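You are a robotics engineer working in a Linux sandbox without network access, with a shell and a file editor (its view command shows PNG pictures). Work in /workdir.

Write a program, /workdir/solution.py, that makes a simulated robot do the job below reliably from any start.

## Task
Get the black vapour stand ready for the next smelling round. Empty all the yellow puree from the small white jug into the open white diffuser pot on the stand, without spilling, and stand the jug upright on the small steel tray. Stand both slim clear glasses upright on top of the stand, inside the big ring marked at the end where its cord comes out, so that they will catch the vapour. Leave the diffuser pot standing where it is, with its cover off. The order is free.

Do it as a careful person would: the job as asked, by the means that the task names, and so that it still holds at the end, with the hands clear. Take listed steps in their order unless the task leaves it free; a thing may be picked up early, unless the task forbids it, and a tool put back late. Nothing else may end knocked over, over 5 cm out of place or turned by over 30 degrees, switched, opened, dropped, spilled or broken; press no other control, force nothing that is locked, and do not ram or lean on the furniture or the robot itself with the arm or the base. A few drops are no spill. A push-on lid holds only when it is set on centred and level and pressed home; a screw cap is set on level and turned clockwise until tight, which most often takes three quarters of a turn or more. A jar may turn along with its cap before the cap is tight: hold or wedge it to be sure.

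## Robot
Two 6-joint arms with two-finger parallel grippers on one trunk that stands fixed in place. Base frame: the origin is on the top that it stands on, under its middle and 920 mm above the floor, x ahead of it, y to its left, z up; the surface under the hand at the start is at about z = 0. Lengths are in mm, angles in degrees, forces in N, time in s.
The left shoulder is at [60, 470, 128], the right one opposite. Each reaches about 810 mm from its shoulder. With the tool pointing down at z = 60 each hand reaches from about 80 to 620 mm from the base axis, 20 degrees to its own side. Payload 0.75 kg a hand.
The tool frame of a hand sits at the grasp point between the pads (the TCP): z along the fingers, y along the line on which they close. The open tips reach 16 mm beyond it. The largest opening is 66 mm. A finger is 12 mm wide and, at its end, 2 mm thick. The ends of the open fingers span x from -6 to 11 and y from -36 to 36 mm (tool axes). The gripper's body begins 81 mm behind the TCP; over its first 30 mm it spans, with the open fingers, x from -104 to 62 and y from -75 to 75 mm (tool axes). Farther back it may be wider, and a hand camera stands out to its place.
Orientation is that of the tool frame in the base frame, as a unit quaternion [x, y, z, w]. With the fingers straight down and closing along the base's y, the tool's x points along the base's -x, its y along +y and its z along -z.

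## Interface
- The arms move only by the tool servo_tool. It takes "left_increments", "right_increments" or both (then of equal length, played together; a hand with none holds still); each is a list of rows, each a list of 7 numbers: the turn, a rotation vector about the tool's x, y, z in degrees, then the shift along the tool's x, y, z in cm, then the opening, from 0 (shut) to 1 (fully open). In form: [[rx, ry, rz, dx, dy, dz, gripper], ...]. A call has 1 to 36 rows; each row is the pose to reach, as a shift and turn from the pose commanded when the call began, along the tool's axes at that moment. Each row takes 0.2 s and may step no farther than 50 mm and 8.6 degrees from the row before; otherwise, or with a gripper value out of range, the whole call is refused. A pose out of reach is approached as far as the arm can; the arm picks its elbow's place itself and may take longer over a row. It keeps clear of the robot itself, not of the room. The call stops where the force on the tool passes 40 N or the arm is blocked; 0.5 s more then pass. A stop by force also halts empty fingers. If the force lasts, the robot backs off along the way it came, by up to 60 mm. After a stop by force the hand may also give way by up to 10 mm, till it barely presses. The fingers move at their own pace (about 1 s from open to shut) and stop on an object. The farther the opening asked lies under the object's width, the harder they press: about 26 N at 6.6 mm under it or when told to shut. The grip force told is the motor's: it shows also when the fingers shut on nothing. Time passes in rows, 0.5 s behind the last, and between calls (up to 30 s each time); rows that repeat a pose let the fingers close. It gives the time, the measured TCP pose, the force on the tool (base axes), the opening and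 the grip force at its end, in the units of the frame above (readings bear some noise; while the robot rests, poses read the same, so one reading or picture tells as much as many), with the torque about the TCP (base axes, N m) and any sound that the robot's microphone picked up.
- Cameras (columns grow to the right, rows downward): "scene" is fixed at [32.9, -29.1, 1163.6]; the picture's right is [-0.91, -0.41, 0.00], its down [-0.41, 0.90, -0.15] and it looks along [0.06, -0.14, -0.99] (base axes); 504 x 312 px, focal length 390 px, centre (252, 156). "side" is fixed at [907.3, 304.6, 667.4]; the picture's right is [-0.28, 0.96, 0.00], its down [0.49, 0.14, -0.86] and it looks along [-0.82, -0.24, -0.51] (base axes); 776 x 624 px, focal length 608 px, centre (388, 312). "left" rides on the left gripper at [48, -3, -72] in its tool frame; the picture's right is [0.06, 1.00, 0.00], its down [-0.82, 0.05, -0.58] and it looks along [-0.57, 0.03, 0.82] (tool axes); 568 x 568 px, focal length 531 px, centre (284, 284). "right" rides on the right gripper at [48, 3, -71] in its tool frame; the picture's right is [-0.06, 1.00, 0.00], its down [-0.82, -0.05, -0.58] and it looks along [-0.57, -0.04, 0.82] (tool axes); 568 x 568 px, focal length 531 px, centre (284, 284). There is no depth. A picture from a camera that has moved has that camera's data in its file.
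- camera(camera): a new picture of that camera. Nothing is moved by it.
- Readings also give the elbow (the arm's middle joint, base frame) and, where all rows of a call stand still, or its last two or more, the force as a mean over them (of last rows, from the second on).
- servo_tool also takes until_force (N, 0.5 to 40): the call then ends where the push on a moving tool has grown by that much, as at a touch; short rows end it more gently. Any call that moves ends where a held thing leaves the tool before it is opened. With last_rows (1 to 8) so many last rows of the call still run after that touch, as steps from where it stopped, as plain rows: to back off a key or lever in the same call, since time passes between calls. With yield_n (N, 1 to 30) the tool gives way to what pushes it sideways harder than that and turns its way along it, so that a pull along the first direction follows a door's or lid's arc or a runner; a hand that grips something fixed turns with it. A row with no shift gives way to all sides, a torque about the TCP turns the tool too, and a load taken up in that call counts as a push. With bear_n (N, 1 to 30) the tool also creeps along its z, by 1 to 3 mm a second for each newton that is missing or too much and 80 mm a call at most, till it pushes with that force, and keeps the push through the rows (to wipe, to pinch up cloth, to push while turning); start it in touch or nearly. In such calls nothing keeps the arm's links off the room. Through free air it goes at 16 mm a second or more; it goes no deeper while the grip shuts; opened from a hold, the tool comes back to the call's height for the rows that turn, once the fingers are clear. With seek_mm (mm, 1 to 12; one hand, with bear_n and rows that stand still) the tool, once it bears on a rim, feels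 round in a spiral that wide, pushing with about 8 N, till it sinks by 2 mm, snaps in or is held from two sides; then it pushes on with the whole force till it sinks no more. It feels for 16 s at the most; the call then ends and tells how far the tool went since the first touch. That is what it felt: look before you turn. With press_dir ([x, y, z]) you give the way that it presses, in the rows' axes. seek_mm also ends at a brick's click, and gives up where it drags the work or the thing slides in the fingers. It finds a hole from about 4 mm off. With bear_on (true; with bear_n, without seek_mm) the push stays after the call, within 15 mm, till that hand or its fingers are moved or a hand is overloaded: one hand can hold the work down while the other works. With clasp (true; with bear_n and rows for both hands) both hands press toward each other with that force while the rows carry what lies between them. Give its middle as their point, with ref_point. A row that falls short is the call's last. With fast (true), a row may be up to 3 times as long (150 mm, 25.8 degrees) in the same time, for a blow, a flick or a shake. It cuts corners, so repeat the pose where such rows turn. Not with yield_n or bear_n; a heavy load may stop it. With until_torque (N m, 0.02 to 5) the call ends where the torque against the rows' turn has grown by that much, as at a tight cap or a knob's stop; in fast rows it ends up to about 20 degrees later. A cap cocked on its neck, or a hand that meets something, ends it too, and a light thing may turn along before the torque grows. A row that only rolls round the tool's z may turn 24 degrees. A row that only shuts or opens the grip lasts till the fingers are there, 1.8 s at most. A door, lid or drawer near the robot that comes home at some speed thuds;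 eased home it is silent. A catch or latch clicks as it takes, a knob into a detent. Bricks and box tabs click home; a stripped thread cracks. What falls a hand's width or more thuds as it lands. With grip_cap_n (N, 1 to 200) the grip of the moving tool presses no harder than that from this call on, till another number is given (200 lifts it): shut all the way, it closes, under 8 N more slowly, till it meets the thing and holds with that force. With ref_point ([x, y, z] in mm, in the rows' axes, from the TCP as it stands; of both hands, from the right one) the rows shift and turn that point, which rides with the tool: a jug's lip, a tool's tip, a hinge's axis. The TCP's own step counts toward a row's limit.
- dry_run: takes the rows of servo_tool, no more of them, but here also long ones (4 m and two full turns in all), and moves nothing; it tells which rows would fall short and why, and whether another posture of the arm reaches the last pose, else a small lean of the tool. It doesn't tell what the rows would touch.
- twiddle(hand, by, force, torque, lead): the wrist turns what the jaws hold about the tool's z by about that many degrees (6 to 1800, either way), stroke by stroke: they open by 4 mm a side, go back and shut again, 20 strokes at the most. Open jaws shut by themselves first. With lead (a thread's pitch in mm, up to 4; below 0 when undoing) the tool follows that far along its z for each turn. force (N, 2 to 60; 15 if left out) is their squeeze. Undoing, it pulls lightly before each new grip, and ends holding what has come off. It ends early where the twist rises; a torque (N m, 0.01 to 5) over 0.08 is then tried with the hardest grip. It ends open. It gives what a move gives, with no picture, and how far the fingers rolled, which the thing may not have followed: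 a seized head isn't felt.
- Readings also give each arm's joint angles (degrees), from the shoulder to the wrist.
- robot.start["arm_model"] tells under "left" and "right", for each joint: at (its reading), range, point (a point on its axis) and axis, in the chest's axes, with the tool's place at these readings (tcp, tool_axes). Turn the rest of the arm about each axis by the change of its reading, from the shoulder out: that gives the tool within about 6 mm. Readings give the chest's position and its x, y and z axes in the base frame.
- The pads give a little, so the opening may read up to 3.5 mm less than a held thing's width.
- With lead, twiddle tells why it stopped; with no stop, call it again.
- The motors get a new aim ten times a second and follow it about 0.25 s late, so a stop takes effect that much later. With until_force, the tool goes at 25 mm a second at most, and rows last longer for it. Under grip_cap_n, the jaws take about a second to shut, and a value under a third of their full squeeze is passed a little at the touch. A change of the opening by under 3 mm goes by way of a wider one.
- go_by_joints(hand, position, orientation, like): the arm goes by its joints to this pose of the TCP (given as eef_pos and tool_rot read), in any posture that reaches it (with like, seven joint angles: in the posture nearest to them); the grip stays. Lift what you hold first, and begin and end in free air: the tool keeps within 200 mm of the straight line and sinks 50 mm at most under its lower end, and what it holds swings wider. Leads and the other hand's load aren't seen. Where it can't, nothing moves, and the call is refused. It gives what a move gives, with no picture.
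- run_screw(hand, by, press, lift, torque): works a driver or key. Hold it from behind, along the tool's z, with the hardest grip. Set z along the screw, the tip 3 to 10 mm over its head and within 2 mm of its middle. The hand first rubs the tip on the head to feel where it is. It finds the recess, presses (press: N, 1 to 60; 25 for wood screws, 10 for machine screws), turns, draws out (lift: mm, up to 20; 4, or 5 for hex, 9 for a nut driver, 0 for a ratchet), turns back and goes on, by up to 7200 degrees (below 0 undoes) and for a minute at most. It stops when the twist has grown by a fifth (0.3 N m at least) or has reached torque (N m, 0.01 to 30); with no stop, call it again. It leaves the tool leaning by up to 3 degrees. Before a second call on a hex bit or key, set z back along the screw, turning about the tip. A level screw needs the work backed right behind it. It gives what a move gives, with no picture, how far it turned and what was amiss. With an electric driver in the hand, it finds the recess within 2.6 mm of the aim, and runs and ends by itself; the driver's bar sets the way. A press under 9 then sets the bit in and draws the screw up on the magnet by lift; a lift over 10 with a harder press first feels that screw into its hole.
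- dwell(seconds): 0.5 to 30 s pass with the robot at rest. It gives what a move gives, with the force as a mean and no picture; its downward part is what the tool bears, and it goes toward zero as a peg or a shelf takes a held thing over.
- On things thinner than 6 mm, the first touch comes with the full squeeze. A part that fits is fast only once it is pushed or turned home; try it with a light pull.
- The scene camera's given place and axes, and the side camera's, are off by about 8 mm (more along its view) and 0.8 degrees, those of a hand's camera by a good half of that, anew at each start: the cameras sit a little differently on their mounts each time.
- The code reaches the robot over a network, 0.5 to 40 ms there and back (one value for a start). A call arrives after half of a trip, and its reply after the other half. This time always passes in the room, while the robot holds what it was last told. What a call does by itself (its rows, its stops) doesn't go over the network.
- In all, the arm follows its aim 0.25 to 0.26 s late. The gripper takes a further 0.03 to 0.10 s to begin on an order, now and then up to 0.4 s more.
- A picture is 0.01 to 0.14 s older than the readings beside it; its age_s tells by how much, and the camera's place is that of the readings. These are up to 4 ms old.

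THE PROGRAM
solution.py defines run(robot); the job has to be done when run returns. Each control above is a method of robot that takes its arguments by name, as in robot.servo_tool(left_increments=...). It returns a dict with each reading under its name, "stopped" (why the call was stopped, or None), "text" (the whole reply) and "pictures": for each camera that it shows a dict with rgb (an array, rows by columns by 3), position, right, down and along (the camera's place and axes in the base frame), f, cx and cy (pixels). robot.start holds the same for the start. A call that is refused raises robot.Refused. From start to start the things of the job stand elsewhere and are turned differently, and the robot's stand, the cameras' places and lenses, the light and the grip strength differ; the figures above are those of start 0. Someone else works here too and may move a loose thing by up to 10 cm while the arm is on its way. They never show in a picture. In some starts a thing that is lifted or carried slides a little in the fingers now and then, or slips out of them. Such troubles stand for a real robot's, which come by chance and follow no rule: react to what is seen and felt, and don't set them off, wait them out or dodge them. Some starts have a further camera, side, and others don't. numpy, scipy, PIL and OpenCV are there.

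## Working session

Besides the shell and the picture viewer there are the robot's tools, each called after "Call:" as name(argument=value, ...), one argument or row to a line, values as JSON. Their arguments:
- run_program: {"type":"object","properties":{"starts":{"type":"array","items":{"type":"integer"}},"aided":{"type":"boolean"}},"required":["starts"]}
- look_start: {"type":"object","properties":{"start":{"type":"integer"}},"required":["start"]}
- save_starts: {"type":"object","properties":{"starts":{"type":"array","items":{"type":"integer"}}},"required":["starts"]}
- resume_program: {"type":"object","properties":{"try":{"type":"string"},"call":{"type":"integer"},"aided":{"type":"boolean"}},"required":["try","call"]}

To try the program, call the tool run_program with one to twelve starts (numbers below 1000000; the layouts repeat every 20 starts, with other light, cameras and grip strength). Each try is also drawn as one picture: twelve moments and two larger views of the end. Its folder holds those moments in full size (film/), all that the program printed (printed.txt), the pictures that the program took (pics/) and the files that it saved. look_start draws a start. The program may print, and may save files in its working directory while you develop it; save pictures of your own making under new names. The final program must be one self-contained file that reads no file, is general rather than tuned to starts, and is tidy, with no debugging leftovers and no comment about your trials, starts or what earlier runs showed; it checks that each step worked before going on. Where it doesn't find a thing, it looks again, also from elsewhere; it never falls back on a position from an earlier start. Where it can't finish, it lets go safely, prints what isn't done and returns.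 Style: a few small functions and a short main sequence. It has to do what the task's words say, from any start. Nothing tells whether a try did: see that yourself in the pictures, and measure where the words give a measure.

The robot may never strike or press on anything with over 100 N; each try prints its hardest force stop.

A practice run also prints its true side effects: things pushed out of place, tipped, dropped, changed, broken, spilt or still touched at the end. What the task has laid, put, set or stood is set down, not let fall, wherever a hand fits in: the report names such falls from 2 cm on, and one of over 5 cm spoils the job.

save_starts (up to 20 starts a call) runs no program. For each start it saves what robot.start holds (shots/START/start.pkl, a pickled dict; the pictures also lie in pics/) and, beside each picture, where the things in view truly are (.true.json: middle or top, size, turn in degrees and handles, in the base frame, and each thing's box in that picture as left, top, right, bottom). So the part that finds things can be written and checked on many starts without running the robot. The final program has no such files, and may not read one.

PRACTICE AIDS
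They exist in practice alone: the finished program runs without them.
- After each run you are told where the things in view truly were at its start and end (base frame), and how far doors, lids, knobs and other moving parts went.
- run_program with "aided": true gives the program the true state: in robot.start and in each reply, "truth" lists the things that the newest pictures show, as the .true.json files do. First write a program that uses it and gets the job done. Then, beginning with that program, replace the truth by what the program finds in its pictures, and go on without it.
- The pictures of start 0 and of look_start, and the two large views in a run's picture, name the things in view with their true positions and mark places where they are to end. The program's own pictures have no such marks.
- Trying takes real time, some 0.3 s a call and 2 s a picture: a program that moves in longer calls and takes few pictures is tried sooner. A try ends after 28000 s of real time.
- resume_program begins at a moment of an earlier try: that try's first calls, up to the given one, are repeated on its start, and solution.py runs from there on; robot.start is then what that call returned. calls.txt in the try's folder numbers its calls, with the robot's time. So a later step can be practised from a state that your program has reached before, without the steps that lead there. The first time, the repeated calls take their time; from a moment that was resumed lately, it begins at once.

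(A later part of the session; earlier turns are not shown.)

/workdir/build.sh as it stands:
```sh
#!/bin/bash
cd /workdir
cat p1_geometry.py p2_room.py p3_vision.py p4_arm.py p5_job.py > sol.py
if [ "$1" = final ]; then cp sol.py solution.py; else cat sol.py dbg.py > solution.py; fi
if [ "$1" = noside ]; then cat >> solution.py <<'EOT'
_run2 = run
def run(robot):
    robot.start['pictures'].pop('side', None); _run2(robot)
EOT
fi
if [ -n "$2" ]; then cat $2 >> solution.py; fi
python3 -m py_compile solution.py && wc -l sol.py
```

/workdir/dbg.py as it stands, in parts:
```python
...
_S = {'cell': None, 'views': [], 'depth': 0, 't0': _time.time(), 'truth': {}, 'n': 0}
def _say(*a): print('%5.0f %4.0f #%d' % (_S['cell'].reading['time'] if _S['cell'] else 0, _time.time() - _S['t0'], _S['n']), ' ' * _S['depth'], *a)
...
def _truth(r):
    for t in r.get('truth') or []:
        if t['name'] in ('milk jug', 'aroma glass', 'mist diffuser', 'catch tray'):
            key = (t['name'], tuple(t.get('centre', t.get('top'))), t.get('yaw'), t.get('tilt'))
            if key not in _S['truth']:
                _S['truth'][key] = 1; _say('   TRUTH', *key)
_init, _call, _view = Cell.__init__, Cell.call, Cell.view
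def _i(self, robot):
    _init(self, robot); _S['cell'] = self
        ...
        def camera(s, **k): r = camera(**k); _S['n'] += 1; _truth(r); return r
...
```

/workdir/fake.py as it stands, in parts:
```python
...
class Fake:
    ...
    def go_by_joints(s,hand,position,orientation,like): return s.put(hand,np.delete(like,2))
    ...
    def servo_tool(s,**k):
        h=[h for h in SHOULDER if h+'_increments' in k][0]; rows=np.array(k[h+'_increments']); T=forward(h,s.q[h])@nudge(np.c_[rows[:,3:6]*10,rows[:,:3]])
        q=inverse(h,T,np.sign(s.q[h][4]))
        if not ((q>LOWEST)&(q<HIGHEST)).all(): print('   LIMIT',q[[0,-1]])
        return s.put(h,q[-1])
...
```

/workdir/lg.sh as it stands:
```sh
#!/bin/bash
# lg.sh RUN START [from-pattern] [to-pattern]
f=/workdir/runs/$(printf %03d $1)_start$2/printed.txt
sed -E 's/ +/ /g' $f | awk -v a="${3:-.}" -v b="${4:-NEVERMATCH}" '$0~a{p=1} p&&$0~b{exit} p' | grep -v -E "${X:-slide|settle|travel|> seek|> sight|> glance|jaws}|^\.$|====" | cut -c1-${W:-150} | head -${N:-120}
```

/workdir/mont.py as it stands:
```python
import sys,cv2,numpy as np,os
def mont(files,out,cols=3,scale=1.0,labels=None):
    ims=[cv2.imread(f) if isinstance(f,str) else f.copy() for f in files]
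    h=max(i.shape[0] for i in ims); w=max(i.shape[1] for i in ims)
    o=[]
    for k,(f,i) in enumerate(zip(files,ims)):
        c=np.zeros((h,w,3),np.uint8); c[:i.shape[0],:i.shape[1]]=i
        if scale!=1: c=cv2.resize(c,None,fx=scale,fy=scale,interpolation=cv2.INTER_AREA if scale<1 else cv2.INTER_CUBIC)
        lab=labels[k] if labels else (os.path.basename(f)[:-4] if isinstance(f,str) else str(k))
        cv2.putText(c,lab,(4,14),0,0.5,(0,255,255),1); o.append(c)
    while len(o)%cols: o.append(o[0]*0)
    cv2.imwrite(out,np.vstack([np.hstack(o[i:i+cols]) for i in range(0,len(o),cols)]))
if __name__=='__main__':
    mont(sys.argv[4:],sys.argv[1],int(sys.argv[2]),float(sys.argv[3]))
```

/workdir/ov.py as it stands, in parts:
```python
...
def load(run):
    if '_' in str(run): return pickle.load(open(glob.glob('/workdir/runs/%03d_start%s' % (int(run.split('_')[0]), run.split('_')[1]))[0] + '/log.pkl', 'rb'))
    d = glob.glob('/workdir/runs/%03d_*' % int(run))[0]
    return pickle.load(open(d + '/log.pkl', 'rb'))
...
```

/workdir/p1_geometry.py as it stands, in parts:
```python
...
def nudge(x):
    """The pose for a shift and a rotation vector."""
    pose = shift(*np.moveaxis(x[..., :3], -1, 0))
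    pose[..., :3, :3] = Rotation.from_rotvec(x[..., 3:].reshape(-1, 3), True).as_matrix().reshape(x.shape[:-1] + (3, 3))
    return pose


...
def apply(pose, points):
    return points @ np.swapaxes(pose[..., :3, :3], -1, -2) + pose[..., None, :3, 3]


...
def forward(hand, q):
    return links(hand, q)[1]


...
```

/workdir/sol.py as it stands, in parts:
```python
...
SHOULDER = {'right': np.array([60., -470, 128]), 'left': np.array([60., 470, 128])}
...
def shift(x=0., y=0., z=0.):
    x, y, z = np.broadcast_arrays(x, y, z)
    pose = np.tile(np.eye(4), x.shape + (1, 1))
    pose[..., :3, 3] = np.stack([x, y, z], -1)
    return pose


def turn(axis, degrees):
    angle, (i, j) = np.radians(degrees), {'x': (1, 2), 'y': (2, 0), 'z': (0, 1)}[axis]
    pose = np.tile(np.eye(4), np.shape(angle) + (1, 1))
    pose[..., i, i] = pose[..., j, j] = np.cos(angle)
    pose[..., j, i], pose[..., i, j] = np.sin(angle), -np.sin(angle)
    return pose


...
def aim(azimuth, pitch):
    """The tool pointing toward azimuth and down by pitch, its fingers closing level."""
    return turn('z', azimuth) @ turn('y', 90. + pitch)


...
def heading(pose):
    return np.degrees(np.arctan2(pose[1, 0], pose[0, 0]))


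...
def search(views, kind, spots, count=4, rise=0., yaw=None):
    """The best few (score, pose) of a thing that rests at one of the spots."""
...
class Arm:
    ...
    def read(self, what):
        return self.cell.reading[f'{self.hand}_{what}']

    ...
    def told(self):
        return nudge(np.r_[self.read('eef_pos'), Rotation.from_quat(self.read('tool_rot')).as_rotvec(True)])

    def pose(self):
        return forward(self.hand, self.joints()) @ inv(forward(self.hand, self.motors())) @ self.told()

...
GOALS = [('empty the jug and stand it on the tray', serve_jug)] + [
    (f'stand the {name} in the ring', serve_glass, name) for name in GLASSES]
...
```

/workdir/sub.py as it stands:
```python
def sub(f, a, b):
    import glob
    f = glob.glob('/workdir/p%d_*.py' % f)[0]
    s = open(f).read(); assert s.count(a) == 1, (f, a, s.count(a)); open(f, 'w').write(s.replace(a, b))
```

View /workdir/v/a.png

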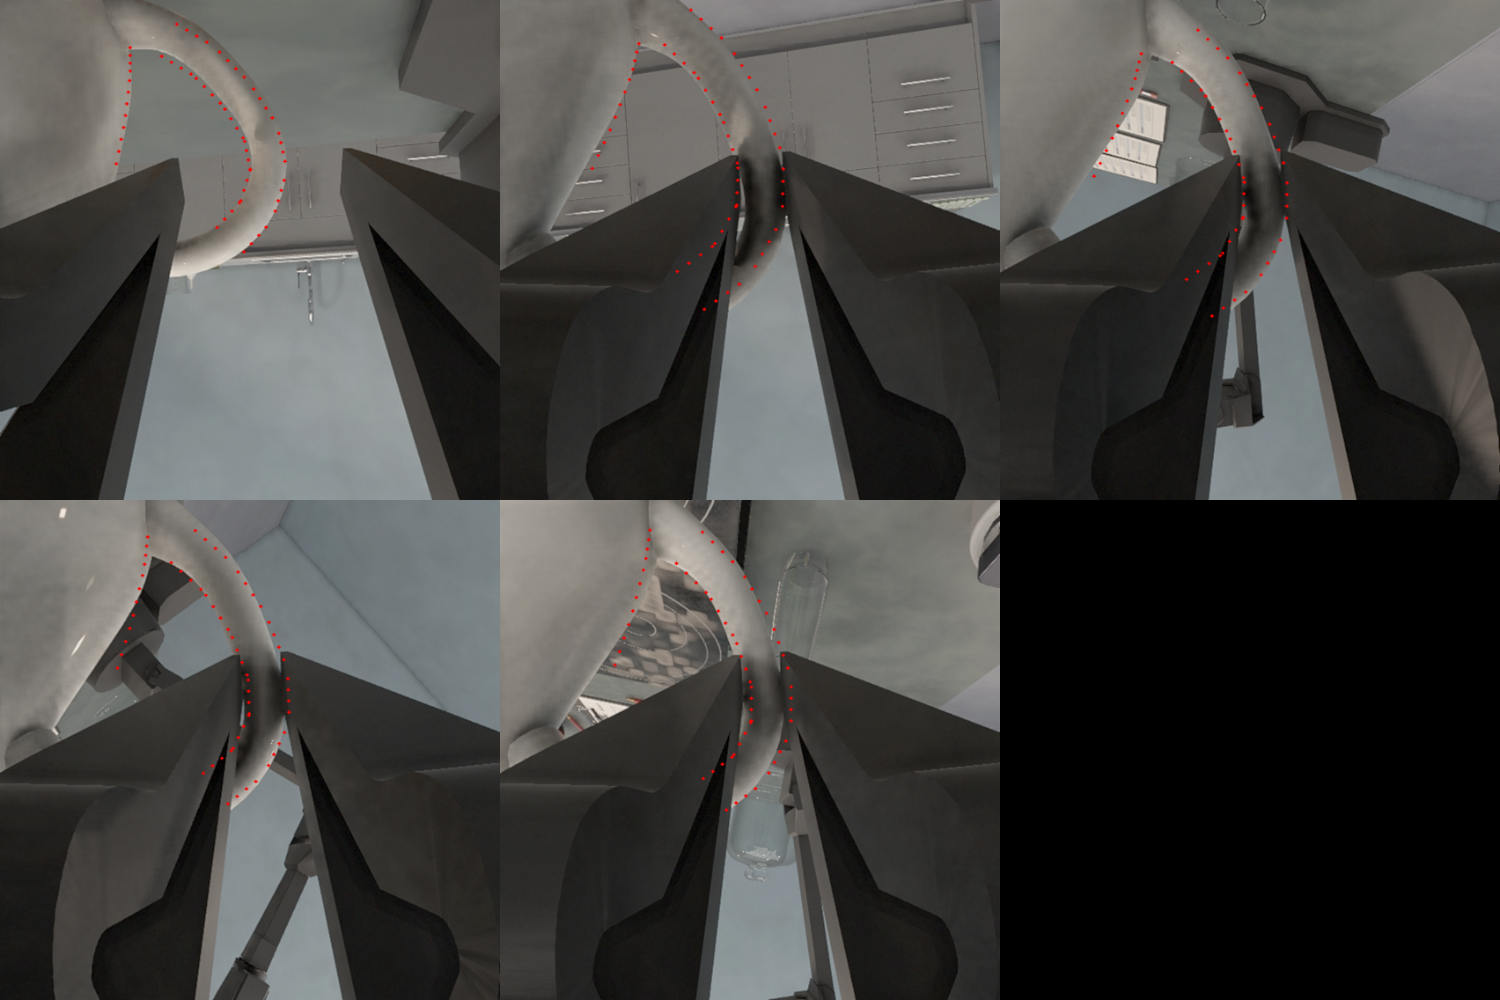

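```bash
cd /workdir && cat p1_geometry.py > solution.py && cat >> solution.py <<'E'
np.set_printoptions(precision=1, suppress=True)
def run(robot):
    def report(r, tag):
        T = nudge(np.r_[r['right_eef_pos'], Rotation.from_quat(r['right_tool_rot']).as_rotvec(True)])
        c = robot.camera(camera='right')
        j = [t for t in c.get('truth', []) if 'jug' in t['name']]
        print(tag, r['time'], r['stopped'], 'w', r['right_grip_width'], *[(apply(inv(T), np.array([t['handles'][0], t['centre']])).ravel(), t['tilt'], t['yaw']) for t in j])
    r = robot.start
    a = np.delete(r['right_joint angles'], 2); b = np.array([67.0, -26.1, 121.3, 15.8, 47.0, -40.7])
    print(a, r['right_eef_pos'])
    report(r, 'start')
    for k in range(8):
        q = (b, a)[k % 2]; T = forward('right', q)
        r = robot.go_by_joints(hand='right', position=T[:3, 3].tolist(), like=np.insert(q, 2, 0).tolist(), orientation=Rotation.from_matrix(T[:3, :3]).as_quat().tolist())
        report(r, 'ba'[k % 2])
        if r['stopped']: break
E
```

```text
(no output)
```

Call:
resume_program(
  try="020_start126",
  call=220,
  aided=true,
)

```text
start 126: the program ran to its end; ended at 303 s after 17 calls; force stops 0; side effects: milk jug is still touched; picture: runs/022_start126/film.png
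truly, at the start (base frame, mm): milk jug middle [135.0, -265.0, 50.0], turned -97.0 degrees; mist diffuser middle [295.0, -41.0, 114.0], turned 112.0 degrees; catch tray top [260.0, -260.0, 4.0], turned -90.0 degrees; aroma glass middle [149.0, -74.0, 49.0], turned 101.0 degrees; second vapour ring top [296.0, -27.0, 75.0], turned -90.0 degrees; aroma glass middle [133.0, 128.0, 49.0], turned -111.0 degrees; pencil middle [280.0, 575.0, 4.0], turned -2.0 degrees; diffuser cover middle [480.0, 280.0, 52.0], turned -90.0 degrees; grinder catch tray middle [260.0, -260.0, 7.0], turned -90.0 degrees; black tasting cup middle [585.0, 456.0, 50.0], turned -90.0 degrees; judge 3 score sheet middle [321.0, 725.0, 3.0]; judge 3 clipboard middle [330.0, 725.0, 7.0], turned -89.0 degrees; pear juice test tube middle [592.0, 337.0, 54.0], turned -92.0 degrees; water test tube middle [591.0, 309.0, 54.0], turned -92.0 degrees; cherry juice test tube middle [615.0, 336.0, 54.0], turned -92.0 degrees; water test tube middle [589.0, 653.0, 54.0], turned -88.0 degrees
truly, at the end (base frame, mm): milk jug middle [189.0, -58.0, 252.0], turned -165.0 degrees; mist diffuser middle [295.0, -41.0, 114.0], turned 112.0 degrees; catch tray top [260.0, -260.0, 4.0], turned -90.0 degrees; aroma glass middle [149.0, -74.0, 49.0], turned 101.0 degrees; second vapour ring top [296.0, -27.0, 75.0], turned -90.0 degrees; aroma glass middle [133.0, 128.0, 49.0], turned -111.0 degrees; black vapour stand middle [296.0, 80.0, 43.0], turned -90.0 degrees; pencil middle [280.0, 575.0, 4.0], turned -2.0 degrees; grinder catch tray middle [260.0, -260.0, 7.0], turned -90.0 degrees; diffuser cover middle [480.0, 280.0, 52.0], turned -90.0 degrees; black tasting cup middle [585.0, 456.0, 50.0], turned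 -90.0 degrees; judge 3 score sheet middle [321.0, 725.0, 3.0]; judge 3 clipboard middle [330.0, 725.0, 7.0], turned -89.0 degrees; pear juice test tube middle [592.0, 337.0, 54.0], turned -92.0 degrees; water test tube middle [591.0, 309.0, 54.0], turned -92.0 degrees; cherry juice test tube middle [615.0, 336.0, 54.0], turned -92.0 degrees
truly, parts that move: first mist switch turns from 0 (shut) to 50 (open) degrees: -0 at the start, -0 to -0 on the way, -0 at the end
[ 64.  -19.3 112.3  37.7  48.2 -70.4] [146.1, -85.5, 290.5]
start 293.9 None w 8.5 (array([ -3.8,   1.1,  19.3,  24.3, -45.1,  28.7]), 5, -169.0)
b 295.1 None w 8.1 (array([ -9.3,  -0.5,  16.4,  17.3, -46.7,  30.5]), 14, 176.0)
a 296.3 None w 8.1 (array([ -5.4,   0.9,  19.4,  21.1, -44.7,  34. ]), 6, -165.0)
b 297.5 None w 8.2 (array([ -9. ,  -0.3,  16.6,  16.8, -46.6,  31.2]), 15, 177.0)
a 298.7 None w 8.2 (array([ -5.2,   0.4,  18.9,  22.1, -44.8,  34.2]), 6, -165.0)
b 299.8 None w 8.3 (array([ -9. ,  -0.6,  16.4,  17.1, -46.8,  31.1]), 14, 177.0)
a 301.0 None w 8.3 (array([ -5.7,   0.4,  19.7,  22.1, -44.6,  34.3]), 6, -165.0)
b 302.2 None w 8.3 (array([ -9.3,  -0.2,  17. ,  18. , -46.3,  31.8]), 15, 177.0)
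a 303.3 None w 8.3 (array([ -5. ,   0.6,  19.4,  22.3, -44.7,  34.5]), 6, -165.0)
```

```bash
cd /workdir && grep -h calibrate runs/01[5-7]_*/printed.txt | sed -E 's/ +/ /g' | grep -o -E "right=\[[^]]*\]" | head -8; python3 - <<'E'
import json,glob,numpy as np
from sol import *
for s in (6,7):
  for f in glob.glob(f'shots/{s}/pics/000_scene.true.json'):
    d=json.load(open(f)); d=d if isinstance(d,list) else d.get('things',d.get('truth'))
    for t in d:
        if 'jug' in t['name']: print(t, (turn('z',-t['yaw'])[:3,:3]@(np.array(t['handles'][0])-t['centre'])).round(1))
E
python3 - <<'E'
s=open('/workdir/dbg.py').read()
s=s.replace("""                _S['truth'][key] = 1; _say('   TRUTH', *key)""","""                _S['truth'][key] = 1; _say('   TRUTH', *key)
                for a in _S['cell'].arms:
                    if a.held == 'jug' and t['name'] == 'milk jug': _say('   INHAND', apply(inv(a.pose()), np.array([t['handles'][0], t['centre']])).ravel(), 'told', apply(inv(a.told()), np.array(t['handles']))[0], 'w', a.read('grip_width'))""")
open('/workdir/dbg.py','w').write(s)
E
cat > /tmp/stop.py <<'E'
class _End(Exception): pass
_sj = serve_jug
def _serve(cell):
    try: _sj(cell)
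    except Trouble as e: _say('TROUBLE', e)
    raise _End()
GOALS[0] = (GOALS[0][0], _serve)
E
./build.sh dbg /tmp/stop.py
```

```text
right=[-3. -0.5 -0.3 6.2 1.7 -1.5 3.1 -7. 4.3 0.1 -0.4 -0. ]
right=[ 0.5 0.2 -0. -2. -0.1 -0.5 0.4 0.2 2. 0.2 0.8 0. ]
right=[-0.1 0. 0.1 -0.2 -0.4 -3.4 2.4 -3.2 1.1 0. 0.3 1. ]
right=[-0. 0.6 -0.4 -0.1 -1. 0.7 -4.6 1. -0.7 -0.4 -0.1 -0.5]
right=[-1.7 0. -0.5 2.5 1.5 -0.8 -3. 0.5 -1. -0. 0.4 -0.1]
right=[ 0.1 -0.3 0.2 -0.2 1.3 1.1 0.7 0.1 -7.7 0.6 -0.3 -0.1]
right=[ 0.5 0.1 0.1 -2.1 -0.1 -0.5 0.7 0.1 1.9 0.1 0.8 -0.1]
right=[-0.9 -0.2 0.2 1.7 -1.1 -2.6 -2.8 -1.8 4.8 -0.4 0.2 0.4]
{'name': 'milk jug', 'centre': [135.0, -265.0, 50.0], 'size': [115.0, 75.0, 100.0], 'yaw': -97.0, 'tilt': 0, 'foot_top_z': [0.0, 100.0], 'handles': [[128.0, -318.0, 64.0]], 'box': [380, 151, 430, 184]} [53.5 -0.5 14. ]
{'name': 'milk jug', 'centre': [43.0, 239.0, 50.0], 'size': [115.0, 75.0, 100.0], 'yaw': -99.0, 'tilt': 0, 'foot_top_z': [0.0, 100.0], 'handles': [[35.0, 186.0, 64.0]], 'box': [244, 195, 273, 239]} [53.6  0.4 14. ]
1286 sol.py
```

Call:
run_program(
  starts=[126],
  aided=true,
)

```text
start 126: the program ran to its end; ended at 242 s after 183 calls; force stops 0; side effects: milk jug tipped; spilled 8 ml or g; something was spilt; picture: runs/023_start126/film.png
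truly, at the start (base frame, mm): milk jug middle [135.0, -265.0, 50.0], turned -97.0 degrees; mist diffuser middle [295.0, -41.0, 114.0], turned 112.0 degrees; catch tray top [260.0, -260.0, 4.0], turned -90.0 degrees; aroma glass middle [149.0, -74.0, 49.0], turned 101.0 degrees; second vapour ring top [296.0, -27.0, 75.0], turned -90.0 degrees; aroma glass middle [133.0, 128.0, 49.0], turned -111.0 degrees; pencil middle [280.0, 575.0, 4.0], turned -2.0 degrees; diffuser cover middle [480.0, 280.0, 52.0], turned -90.0 degrees; grinder catch tray middle [260.0, -260.0, 7.0], turned -90.0 degrees; black tasting cup middle [585.0, 456.0, 50.0], turned -90.0 degrees; judge 3 score sheet middle [321.0, 725.0, 3.0]; judge 3 clipboard middle [330.0, 725.0, 7.0], turned -89.0 degrees; pear juice test tube middle [592.0, 337.0, 54.0], turned -92.0 degrees; water test tube middle [591.0, 309.0, 54.0], turned -92.0 degrees; cherry juice test tube middle [615.0, 336.0, 54.0], turned -92.0 degrees; water test tube middle [589.0, 653.0, 54.0], turned -88.0 degrees
truly, at the end (base frame, mm): milk jug middle [15.0, -284.0, 30.0], turned -172.0 degrees; mist diffuser middle [295.0, -41.0, 114.0], turned 112.0 degrees; catch tray top [260.0, -260.0, 4.0], turned -90.0 degrees; aroma glass middle [149.0, -74.0, 49.0], turned 101.0 degrees; second vapour ring top [296.0, -27.0, 75.0], turned -90.0 degrees; aroma glass middle [133.0, 128.0, 49.0], turned -111.0 degrees; grinder catch tray middle [260.0, -260.0, 7.0], turned -90.0 degrees; pencil middle [280.0, 575.0, 4.0], turned -2.0 degrees; second mist switch middle [187.0, -20.0, 30.0], turned to -0.0 degrees (shut 0.0, open 50.0); diffuser cover middle [480.0, 280.0, 52.0], turned -90.0 degrees; black photo camera middle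 [275.0, -618.0, 56.0], turned -165.0 degrees; black tasting cup middle [585.0, 456.0, 50.0], turned -90.0 degrees; judge 3 score sheet middle [321.0, 725.0, 3.0]; pear juice test tube middle [592.0, 337.0, 54.0], turned -92.0 degrees; judge 3 clipboard middle [330.0, 725.0, 7.0], turned -89.0 degrees; water test tube middle [591.0, 309.0, 54.0], turned -92.0 degrees
truly, parts that move: second mist switch turns from 0 (shut) to 50 (open) degrees: -0 at the start, -0 to -0 on the way, -0 at the end; first mist switch turns from 0 (shut) to 50 (open) degrees: -0 at the start, -0 to -0 on the way, -0 at the end
====================================================================================================================================================================================================================================================================================================================================================================================================================================================================================================================================================================================================================================================================================================================================================================================================================================================================================================================================================================================================================================================================================================================================================================================================================================================================================================================================================================================================================================================================================================================================================================================================================================================================================================================================================================================================================================================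===============================================================================================================================================================================================================================================================================================================================================================================================================================================================================================================================================================================================================================================================================================================================================
```

```bash
cd /workdir && X='travel|> seek|> sight|> glance|search' W=230 N=110 ./lg.sh 23 126
```

```text
 0 0 #0 > take_bearings 
 0 1 #1 TRUTH milk jug (135.0, -265.0, 50.0) -97.0 0
 0 1 #1 TRUTH mist diffuser (295.0, -41.0, 114.0) 112.0 0
 0 1 #1 TRUTH catch tray (260.0, -260.0, 4.0) -90.0 None
 0 1 #1 TRUTH aroma glass (149.0, -74.0, 49.0) 101.0 0
 0 1 #1 TRUTH aroma glass (133.0, 128.0, 49.0) -111.0 0
 78 97 #70 ! take_bearings the pictures of the pot and the jug do not agree
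find the things: the pictures of the pot and the jug do not agree
 78 97 #70 > take_bearings 
 175 199 #145 calibrate pot=(299.0 -39.5 75.0 y1 t0.0) stand=(297.1 81.8 0.0 y-89 t0.0) jug=(141.9 -246.6 0.0 y83 t0.0) left=[-1.5 0.3 -0.8 1.7 2.1 1. 2.4 -0.7 2.4 -0.2 -0.2 0.4] right=[ 1.2 0.9 -0.8 -3.3 -0.9 0.9 -3.8 0.7 1.8 0.1
 175 199 #145 > find tray
 193 214 #147 > find jug
 199 221 #149 > find first glass
 207 231 #154 > find second glass
 212 237 #157 > serve_jug 
 212 239 #159 > find jug
 220 246 #165 is_full True
 220 246 #165 > take_jug 
 220 247 #165 > grasp right jug (140.5 -245.5 0.0 y83 t0.0) (-71.0 2.0 66.0 y-90 t128.0) [ 24. -4.3 115.6 26.1 114.1 -148.7]
 231 257 #174 jaws w 33.1 f 0.0
 233 258 #175 slide to [ 192.9 -323. 115.2] err [ 0.6 -1.2 1. ] F [3.0, 1.5, 5.4] w 33.1
 233 258 #175 settle err [ 0.3 -1.1 1.2 0.3 -0.3 -0.1] bias [0. 0. 0. 0. 0. 0.]
 233 259 #176 refine [right@39] handle (140.5 -245.5 0.0 y83 t0.0) [12 0 9] (0.0 0.0 0.0 y0 t0.0) -> [0.65 (140.4 -246.5 -1.3 y83 t0.0)]
 234 260 #177 slide to [ 157.6 -319.9 86.3] err [ 2.9 0.4 -1.2] F [5.8, 1.7, 3.3] w 33.1
 235 261 #178 slide to [ 157.6 -319.9 86.3] err [ 0.2 0.1 -2.1] F [5.3, 2.5, 2.3] w 33.1
 235 261 #178 settle err [-1.7 0.2 -1.2 0.1 0.1 -0.3] bias [-2.1 -0.3 0.8 0.3 0.1 0.1]
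 235 262 #179 refine [right@40] handle (140.4 -246.5 -1.3 y83 t0.0) [12 0 9] (0.0 0.0 0.0 y0 t0.0) -> [0.39 (140.5 -245.3 -0.5 y83 t0.0)]
 237 263 #180 slide to [ 130.3 -315.6 65.4] err [-1. -1.2 -0.1] F [7.2, 2.5, 1.3] w 32.9
 237 263 #180 settle err [ 0.4 -1.3 -0.8 0.1 0.4 -0.1] bias [-2.1 -0.3 0.8 0.3 0.1 0.1]
 238 265 #181 jaws w 15.4 f 33.1
 238 265 #181 > lift right
 240 266 #182 slide to [ 128.6 -316. 95.7] err [-4.5 -3.5 -5.4] F [-2.8, -1.3, -12.4] w 10.1
 242 271 #183 STOPPED stopped in row 8 (right hand): the held thing left the tool; the commanded pose is now the measured one | [5.8, -0.1, 8.5] [2.5, 1.4, 6.7]
 242 271 #183 ! lift the right arm was stopped: stopped in row 8 (right hand): the held thing left the tool; the commanded pose is now the measured one
 242 271 #183 ! take_jug the right arm was stopped: stopped in row 8 (right hand): the held thing left the tool; the commanded pose is now the measured one
 242 271 #183 ! serve_jug the right arm was stopped: stopped in row 8 (right hand): the held thing left the tool; the commanded pose is now the measured one
 242 271 #183 TROUBLE the right arm was stopped: stopped in row 8 (right hand): the held thing left the tool; the commanded pose is now the measured one
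Traceback (most recent call last):
 File "solution.py", line 1361, in run
 try: _run(robot)
 ~~~~^^^^^^^
 File "solution.py", line 1283, in run
 undone = [goal[0] for goal in GOALS if not achieve(cell, *goal)]
 ~~~~~~~^^^^^^^^^^^^^
 File "solution.py", line 1272, in achieve
 if step(cell, *arguments):
 ~~~~^^^^^^^^^^^^^^^^^^
 File "solution.py", line 1370, in _serve
 raise _End()
<run_path>._End

 242 271 #183 END robot=(0.0 0.0 0.0 y0 t0.0) pot=(299.0 -39.5 75.0 y1 t0.0) stand=(297.1 81.8 0.0 y-89 t0.0) tray=(265.8 -258.2 0.0 y91 t0.0) first glass=(132.1 126.0 0.0 y0 t0.0) second glass=(152.5 -76.8 0.0 y0 t0.0) jug=(140.5
```

View /workdir/runs/023_start126/film.png

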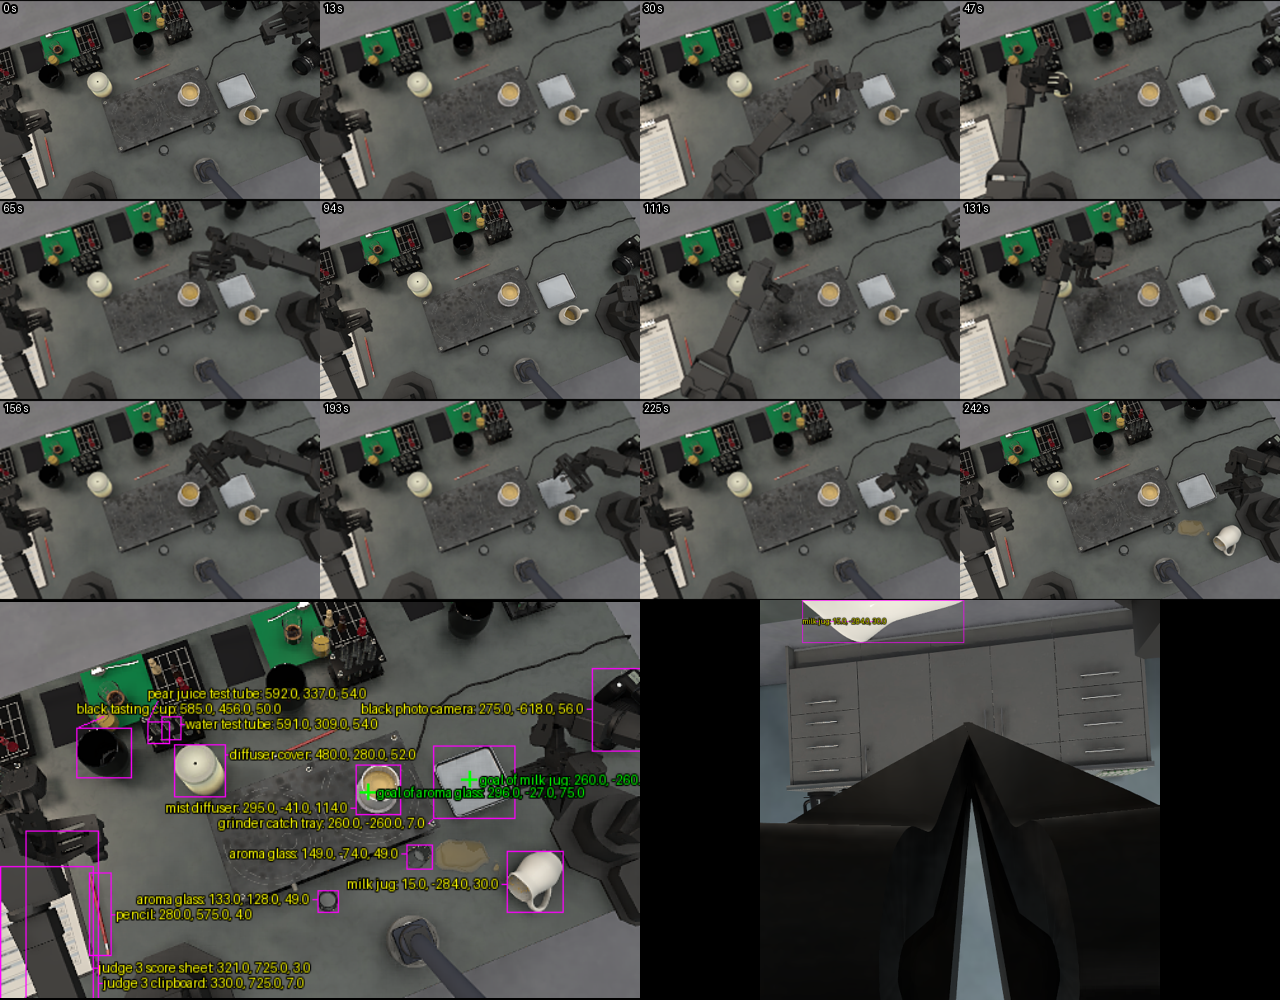

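```bash
cd /workdir && cat p1_geometry.py > solution.py && cat >> solution.py <<'E'
np.set_printoptions(precision=1, suppress=True)
def told(r): return nudge(np.r_[r['right_eef_pos'], Rotation.from_quat(r['right_tool_rot']).as_rotvec(True)])
def run(robot):
    def report(r, tag):
        T = told(r)
        c = robot.camera(camera='right')
        j = [t for t in c.get('truth', []) if 'jug' in t['name']]
        print(tag, r['time'], r['stopped'], 'z', r['right_eef_pos'][2], 'w', r['right_grip_width'], r['right_wrist_force'], *[(apply(inv(T), np.array([t['handles'][0], t['centre']])).ravel(), t['tilt'], t['yaw'], t['foot_top_z'][0]) for t in j])
    r = robot.start
    report(r, 'start')
    for k in range(14):
        up = told(r)[:3, :3].T @ (0, 0, 1.2)
        r = robot.servo_tool(right_increments=[[0, 0, 0, *(up * f), 0] for f in (.5, 1)])
        report(r, k)
        if r['stopped']: break
E
```

```text
(no output)
```

Call:
resume_program(
  try="023_start126",
  call=181,
  aided=true,
)

```text
start 126: the program ran to its end; ended at 251 s after 29 calls; force stops 0; side effects: milk jug is still touched; picture: runs/024_start126/film.png
truly, at the start (base frame, mm): milk jug middle [135.0, -265.0, 50.0], turned -97.0 degrees; mist diffuser middle [295.0, -41.0, 114.0], turned 112.0 degrees; catch tray top [260.0, -260.0, 4.0], turned -90.0 degrees; aroma glass middle [149.0, -74.0, 49.0], turned 101.0 degrees; second vapour ring top [296.0, -27.0, 75.0], turned -90.0 degrees; aroma glass middle [133.0, 128.0, 49.0], turned -111.0 degrees; pencil middle [280.0, 575.0, 4.0], turned -2.0 degrees; diffuser cover middle [480.0, 280.0, 52.0], turned -90.0 degrees; grinder catch tray middle [260.0, -260.0, 7.0], turned -90.0 degrees; black tasting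 cup middle [585.0, 456.0, 50.0], turned -90.0 degrees; judge 3 score sheet middle [321.0, 725.0, 3.0]; judge 3 clipboard middle [330.0, 725.0, 7.0], turned -89.0 degrees; pear juice test tube middle [592.0, 337.0, 54.0], turned -92.0 degrees; water test tube middle [591.0, 309.0, 54.0], turned -92.0 degrees; cherry juice test tube middle [615.0, 336.0, 54.0], turned -92.0 degrees; water test tube middle [589.0, 653.0, 54.0], turned -88.0 degrees
truly, at the end (base frame, mm): milk jug middle [120.0, -272.0, 185.0], turned -105.0 degrees; mist diffuser middle [295.0, -41.0, 114.0], turned 112.0 degrees; catch tray top [260.0, -260.0, 4.0], turned -90.0 degrees; aroma glass middle [149.0, -74.0, 49.0], turned 101.0 degrees; second vapour ring top [296.0, -27.0, 75.0], turned -90.0 degrees; aroma glass middle [133.0, 128.0, 49.0], turned -111.0 degrees; grinder catch tray middle [260.0, -260.0, 7.0], turned -90.0 degrees; pencil middle [280.0, 575.0, 4.0], turned -2.0 degrees; diffuser cover middle [480.0, 280.0, 52.0], turned -90.0 degrees; black tasting cup middle [585.0, 456.0, 50.0], turned -90.0 degrees; black photo camera middle [275.0, -618.0, 56.0], turned -165.0 degrees; judge 3 score sheet middle [321.0, 725.0, 3.0]; judge 3 clipboard middle [330.0, 725.0, 7.0], turned -89.0 degrees; pear juice test tube middle [592.0, 337.0, 54.0], turned -92.0 degrees; water test tube middle [591.0, 309.0, 54.0], turned -92.0 degrees; cherry juice test tube middle [615.0, 336.0, 54.0], turned -92.0 degrees
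start 238.2 None z 74.6 w 14.2 [8.2, 0.8, 9.3] (array([  2. ,  10.9,  16.3,  19.3, -41.2,  19.4]), 0, -107.0, 0.0)
0 239.1 None z 83.0 w 11.9 [0.8, 0.2, -5.6] (array([  1.9,  10.4,  15.5,  22.6, -40.3,  22.1]), 5, -107.0, -2.0)
1 240.1 None z 94.1 w 9.8 [-1.3, -0.1, -6.5] (array([  2.6,   8.6,  16.7,  27.9, -38.8,  26.7]), 12, -107.0, -4.0)
2 241.0 None z 103.7 w 9.7 [-1.5, -0.3, -11.5] (array([  2.7,   8.1,  16.4,  29.6, -39.3,  26.4]), 14, -107.0, 2.0)
3 241.9 None z 115.0 w 9.0 [-1.6, 0.5, -6.8] (array([  1.8,   6.3,  20. ,  33.4, -35.9,  33.5]), 25, -106.0, -5.0)
4 242.9 None z 126.6 w 8.8 [-1.2, 1.8, -11.2] (array([  1.5,   6.4,  19.6,  32.8, -36.5,  35.4]), 25, -104.0, 7.0)
5 243.8 None z 137.7 w 8.8 [-1.3, -0.2, -12.6] (array([  1.3,   5.6,  20.2,  32.6, -36.4,  35.7]), 25, -104.0, 18.0)
6 244.8 None z 149.5 w 8.8 [-0.4, -0.8, -12.6] (array([  1.7,   5.4,  19.3,  32.8, -37.6,  35. ]), 25, -104.0, 29.0)
7 245.7 None z 161.8 w 8.8 [-0.5, 0.0, -12.0] (array([  1.9,   5. ,  19.5,  33.1, -37. ,  35.1]), 25, -104.0, 41.0)
8 246.7 None z 173.7 w 8.8 [-0.8, 0.3, -11.3] (array([  2.3,   4.1,  20.6,  34.1, -38. ,  35.4]), 25, -104.0, 53.0)
9 247.6 None z 185.5 w 8.8 [-0.3, 0.1, -12.3] (array([  2.3,   4.1,  20.1,  34.1, -38. ,  35. ]), 25, -105.0, 65.0)
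10 248.6 None z 198.4 w 8.8 [-1.4, 0.6, -12.2] (array([  2. ,   3.3,  20.5,  33.7, -38.9,  35.2]), 25, -105.0, 78.0)
11 249.5 None z 208.7 w 8.8 [-1.0, 0.2, -11.6] (array([  2.7,   2.7,  20. ,  33.8, -39.4,  35.7]), 25, -105.0, 88.0)
12 250.5 None z 220.5 w 8.8 [-0.5, 0.0, -11.3] (array([  2.4,   2.1,  20.1,  34. , -40.2,  34.9]), 25, -105.0, 99.0)
13 251.4 None z 233.3 w 8.8 [-1.0, -0.9, -12.0] (array([  3. ,   1.9,  20.7,  34.5, -40.4,  35.6]), 25, -105.0, 112.0)
```

```bash
cd /workdir && ls runs/024_start126/pics/*.png | xargs -n1 basename | tr '\n' ' '; ls runs/023_start126/pics/*_right.png | sort -V | tail -2; f=($(ls runs/024_start126/pics/*.png)); python3 mont.py v/a.png 3 0.9 $(ls runs/023_start126/pics/*_right.png | sort -V| tail -2) ${f[0]} ${f[2]} ${f[4]} ${f[13]}
```

```text
212_right.png 214_right.png 216_right.png 219_right.png 221_right.png 223_right.png 225_right.png 227_right.png 229_right.png 231_right.png 233_right.png 235_right.png 237_right.png 239_right.png 241_right.png runs/023_start126/pics/201_right.png
runs/023_start126/pics/204_right.png
```

View /workdir/v/a.png

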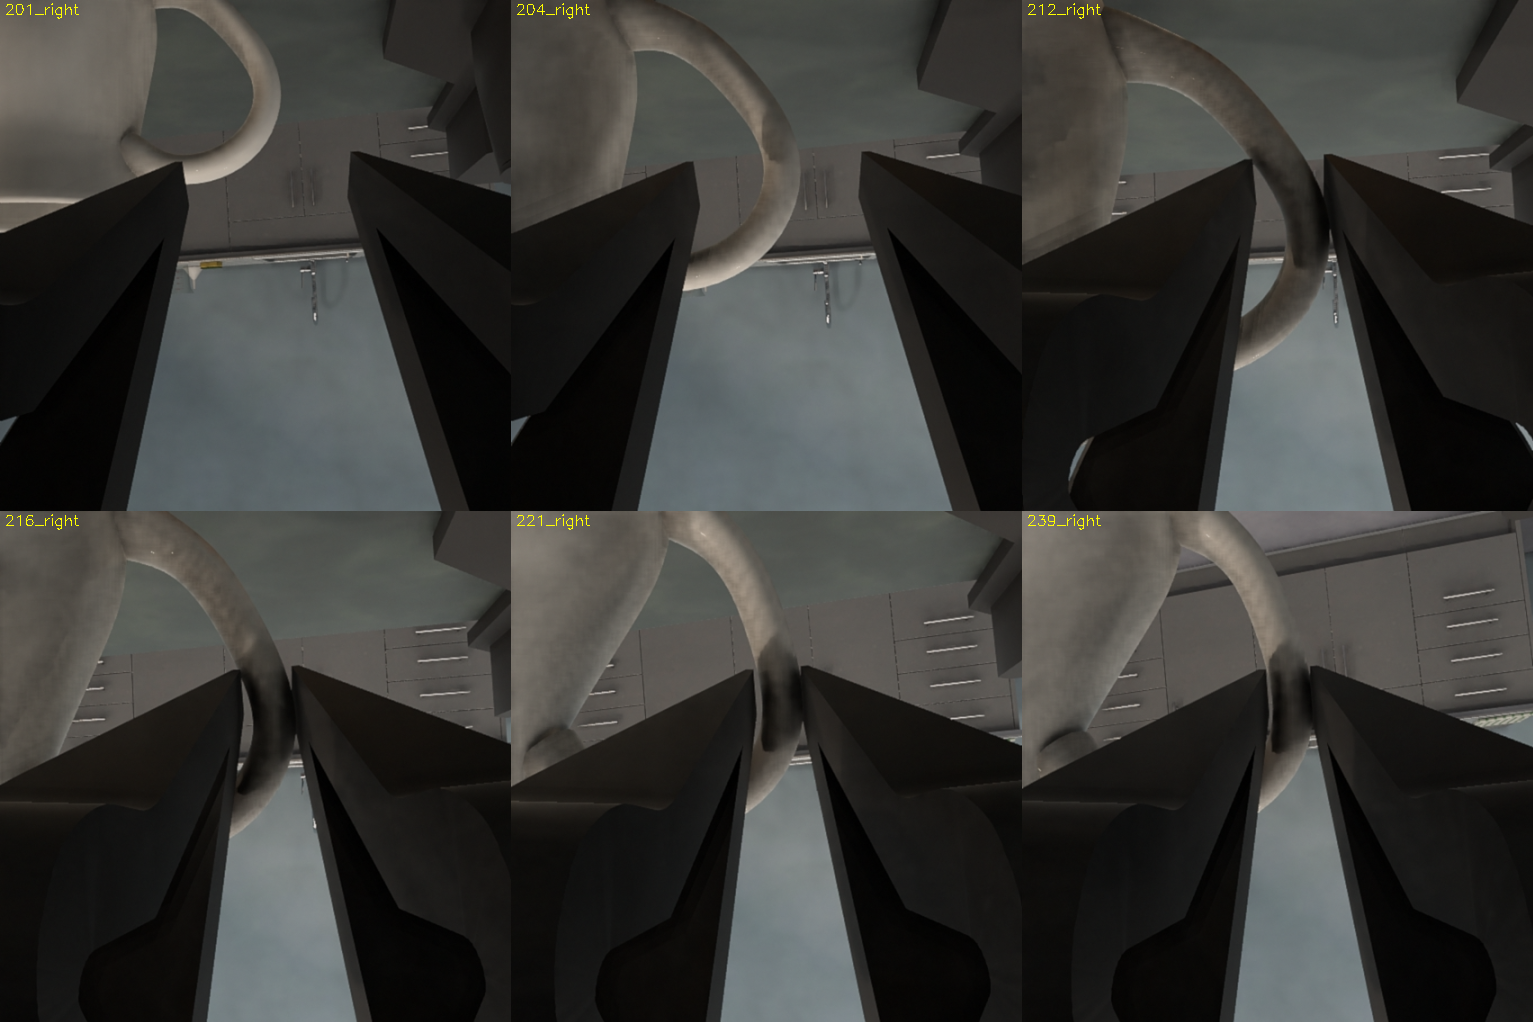

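```bash
cd /workdir && cat > t29.py <<'E'
from ov import *
import re
np.set_printoptions(precision=1,suppress=True,linewidth=200)
for d in sorted(glob.glob('runs/01[5-7]_*')):
    L=pickle.load(open(d+'/log.pkl','rb')); txt=re.sub(' +',' ',open(d+'/printed.txt').read()).split('\n')
    out=[];last=None;pitch=None;held=False;w=None;tools=[]
    feels=[r for r in L['views'] if r['held'] and r['held'][0][0]=='jug' and r['camera'] in SHOULDER]
    k=0;yaw0=None
    for l in txt:
        m=re.search(r'TRUTH milk jug \(([^)]*)\) (\S+) (\S+)',l)
        if m: last=(np.array(eval(m[1])),float(m[2]),float(m[3]))
        m=re.search(r'> grasp \w+ jug .*t(\d+)\.\d\) \[',l)
        if m: pitch=int(m[1])-90; held=True; w=None; yaw0=last[1]
        m=re.search(r'jaws w (\S+) f (\d\d)',l)
        if m and held and w is None: w=m[1]
        if 'feel grip' in l and re.search(r'grip \[ ?-[5-8]\d',l) and k<len(feels):
            tool=feels[k]['held'][0][2]; k+=1
            c,yaw,tilt=last
            if tilt<20:
                # tilt direction from the feel estimate
                est=tool@inv(feels[min(k,len(feels)-1)]['held'][0][1])
                h=c+est[:3,:3]@(-53.5,0,14)*0+turn('z',yaw-heading(est)+180)[:3,:3]@est[:3,:3]@(-53.5,0,14)
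                out.append('%s t%d'%(apply(inv(tool),h[None])[0].round(0),tilt))
    print(d[5:],'p',pitch,'w',w,*out)
E
python3 t29.py
```

```text
015_start11 p 16 w 9.3 [ 2. -7. -2.] t6 [ 3.  0. -2.] t8 [ 2. -1. -5.] t0 [-0. -4.  0.] t10
015_start12 p 30 w 11.0 [-1. -4.  1.] t6 [ 4. -5.  1.] t0 [-1. -3.  0.] t6 [ 5. -5. -0.] t1 [-1. -3.  1.] t6 [-1.  2. -2.] t2 [-0. -0. -3.] t3
015_start13 p 23 w 9.5 [ 3.  4. -2.] t4 [ 2.  5. -3.] t7 [ 2.  2. -2.] t10
015_start14 p 16 w 8.5 [-0.  4.  4.] t3 [2. 7. 1.] t2 [-1.  6.  0.] t19 [-1.  6.  2.] t17
015_start8 p 23 w 9.7 [4. 6. 0.] t6 [ 2.  6. -3.] t6 [ 8.  0. -3.] t5
015_start9 p 16 w 9.5 [-1. -0.  2.] t2 [-1. -2.  0.] t2 [-2. -1.  2.] t6
016_start12 p 30 w 11.7 [-2. -3.  1.] t6 [-4.  0. -1.] t12 [-2. -1. -0.] t5
016_start15 p 16 w 9.1 [ 2. -1. -8.] t4 [ 2.  3. -8.] t3 [ 1. -3. -8.] t9
016_start16 p 23 w 11.3 [ 0. -4. -2.] t6 [-1. -2. -0.] t5 [ 0. -4. -0.] t10 [ 0. -4. -1.] t2
016_start17 p 30 w 11.2 [ 1.  2. -2.] t13 [-2.  2. -0.] t6 [-4.  2. -2.] t5
016_start18 p 16 w 9.2 [-0.  8.  0.] t4 [ 2.  9. -1.] t1 [  2.   1. -10.] t7
016_start19 p 16 w 10.0 [ 0.  4. -3.] t4 [ 2.  7. -3.] t2 [-2.  5. -2.] t10 [ 1.  5. -1.] t2
017_start44 p 16 w 10.2 [ 1.  3. -3.] t5 [ 0.  4. -1.] t10 [-0.  2. -4.] t10
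017_start45 p 23 w 10.6 [ 1.  6. -6.] t8 [ 4. 10.  1.] t14 [-5.  4. -5.] t10
017_start47 p 38 w 15.6 [-3.  1.  7.] t16 [-2.  3.  6.] t2 [-1.  4.  4.] t8 [ 0. -1.  6.] t7
017_start50 p 16 w 9.8 [ -1.   1. -13.] t6 [  2.   9. -11.] t7 [ -5.   2. -10.] t13
017_start53 p 30 w 12.2 [-1.  2. -0.] t14 [-2.  3.  3.] t4 [-2.  0.  0.] t1
017_start56 p 23 w 10.3 [-2. -4. -3.] t4 [-1. -3. -2.] t5 [ 1. -4. -0.] t2
```

```bash
cd /workdir && export OMP_NUM_THREADS=1 && python3 - <<'E'
from sub import sub
sub(5, """HOLDS = [(shift(-71, 0, 65) @ aim(90 * side, pitch) @ shift(-2, 0, 1), abs(pitch - 17) / 2)
         for side in (1, -1) for pitch in (16, 23, 30, 38)]  # one finger through the handle, and how little each is liked""",
"""# One finger through the handle, the steeper the lower so that it clears the loop's top, and how little each hold is liked.
HOLDS = [(shift(-71, 0, height) @ aim(90 * side, pitch) @ shift(-2, 0, 3), pitch / 2 - 8)
         for side in (1, -1) for pitch, height in ((16, 65), (22, 63.5), (28, 62))]""")
E
./build.sh final; (python3 fake.py 'range(0,10)' > /tmp/f1.txt &  python3 fake.py 'range(10,20)' > /tmp/f2.txt; wait); cat /tmp/f1.txt /tmp/f2.txt | cut -c1-70;  (python3 fake.py 'range(20,70)' 90 > /tmp/f1.txt &  python3 fake.py 'range(70,120)' 90 > /tmp/f2.txt; wait); cat /tmp/f1.txt /tmp/f2.txt | grep -E "TROUBLE|LIMIT" | cut -c1-200; cat /tmp/f1.txt /tmp/f2.txt | wc -l
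```

```text
1287 sol.py
0 | r jug p90 c71 | r jug p16 c25 put r233 t9 | r fir p90 c20 put r48 
1 | r jug p16 c25 put r373 t0 | l fir p90 c24 put r48 t0 | l sec p75 c
2 | r jug p22 c33 put r261 t0 | l fir p90 c29 put r48 t0 | l sec p90 c
3 | r jug p90 c71 | r jug p16 c25 put r281 t0 | l fir p90 c23 put r48 
4 | r jug p16 c23 put r236 t0 | l fir p90 c8 put r48 t0 | l sec p90 c3
5 | r jug p22 c33 put r303 t0 | l fir p90 c29 put r48 t0 | l sec p90 c
6 | r jug p28 c16 put r246 t0 | r fir p60 c20 put r63 t0 | l sec p90 c
7 | l jug p90 c35 | l jug p16 c20 put r299 t9 | l fir p90 c44 put r48 
8 | r jug p90 c71 | r jug p22 c33 put r258 t0 | l fir p90 c36 put r48 
9 | r jug p90 c54 | r jug p16 c25 put r289 t0 | r fir p75 c23 put r48 
10 | r jug p90 c62 | r jug p16 c25 put r246 t0 | l fir p90 c20 put r63
11 | r jug p16 c25 put r262 t0 | l fir p90 c21 put r48 t0 | l sec p75 
12 | r jug p28 c26 put r315 t0 | l fir p90 c23 put r48 t0 | l sec p90 
13 | r jug p90 c30 | r jug p22 c25 put r348 t0 | r fir p90 c30 put r48
14 | r jug p16 c25 put r269 t0 | l fir p90 c22 put r48 t0 | l sec p90 
15 | r jug p16 c25 put r272 t0 | l fir p90 c17 put r48 t0 | l sec p75 
16 | r jug p22 c25 put r246 t0 | l fir p90 c23 put r48 t0 | l sec p90 
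17 | r jug p28 c37 put r210 t0 | l fir p90 c23 put r48 t0 | l sec p90 
18 | r jug p22 c33 put r343 t0 | l fir p90 c29 put r48 t0 | l sec p90 
19 | r jug p16 c25 put r295 t0 | r fir p90 c28 put r63 t0 | l sec p90 
27 | r jug p50 c16 | r jug p50 c29 | r jug p50 c29 TROUBLE the jug could not be turned to a hand calls 36 3s
100
```

```bash
cd /workdir && X='travel' W=200 N=60 ./lg.sh 23 126 . 'take_bearings the' | tail -22; python3 ov.py 23_126 1 2 3 4 5 6 7 8 9 10 11 12 13 14
```

```text
 0 0 #0 > take_bearings 
 0 1 #1 TRUTH milk jug (135.0, -265.0, 50.0) -97.0 0
 0 1 #1 TRUTH mist diffuser (295.0, -41.0, 114.0) 112.0 0
 0 1 #1 TRUTH catch tray (260.0, -260.0, 4.0) -90.0 None
 0 1 #1 TRUTH aroma glass (149.0, -74.0, 49.0) 101.0 0
 0 1 #1 TRUTH aroma glass (133.0, 128.0, 49.0) -111.0 0
 0 2 #1 search [scene@0] pot arr61529 4 0 -> [[0.69 (286.4 -39.7 75.0 y0 t0.0)] [0.38 (120.1 -224.0 75.0 y0 t0.0)] [0.32 (609.8 -47.4 75.0 y0 t0.0)]]
 0 7 #1 search [scene@0] stand arr2253 -> [[0.41 (285.7 80.0 0.0 y-89 t0.0)] [0.15 (259.1 79.6 0.0 y-86 t0.0)] [0.10 (375.2 -82.8 0.0 y-35 t0.0)]]
 0 18 #3 search [scene@1 side@2] jug arr11263 -> [[0.20 (142.3 -234.0 0.0 y81 t0.0)] [0.12 (203.8 -261.7 0.0 y30 t0.0)] [0.11 (164.3 -224.1 0.0 y61 t0.0)]]
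```

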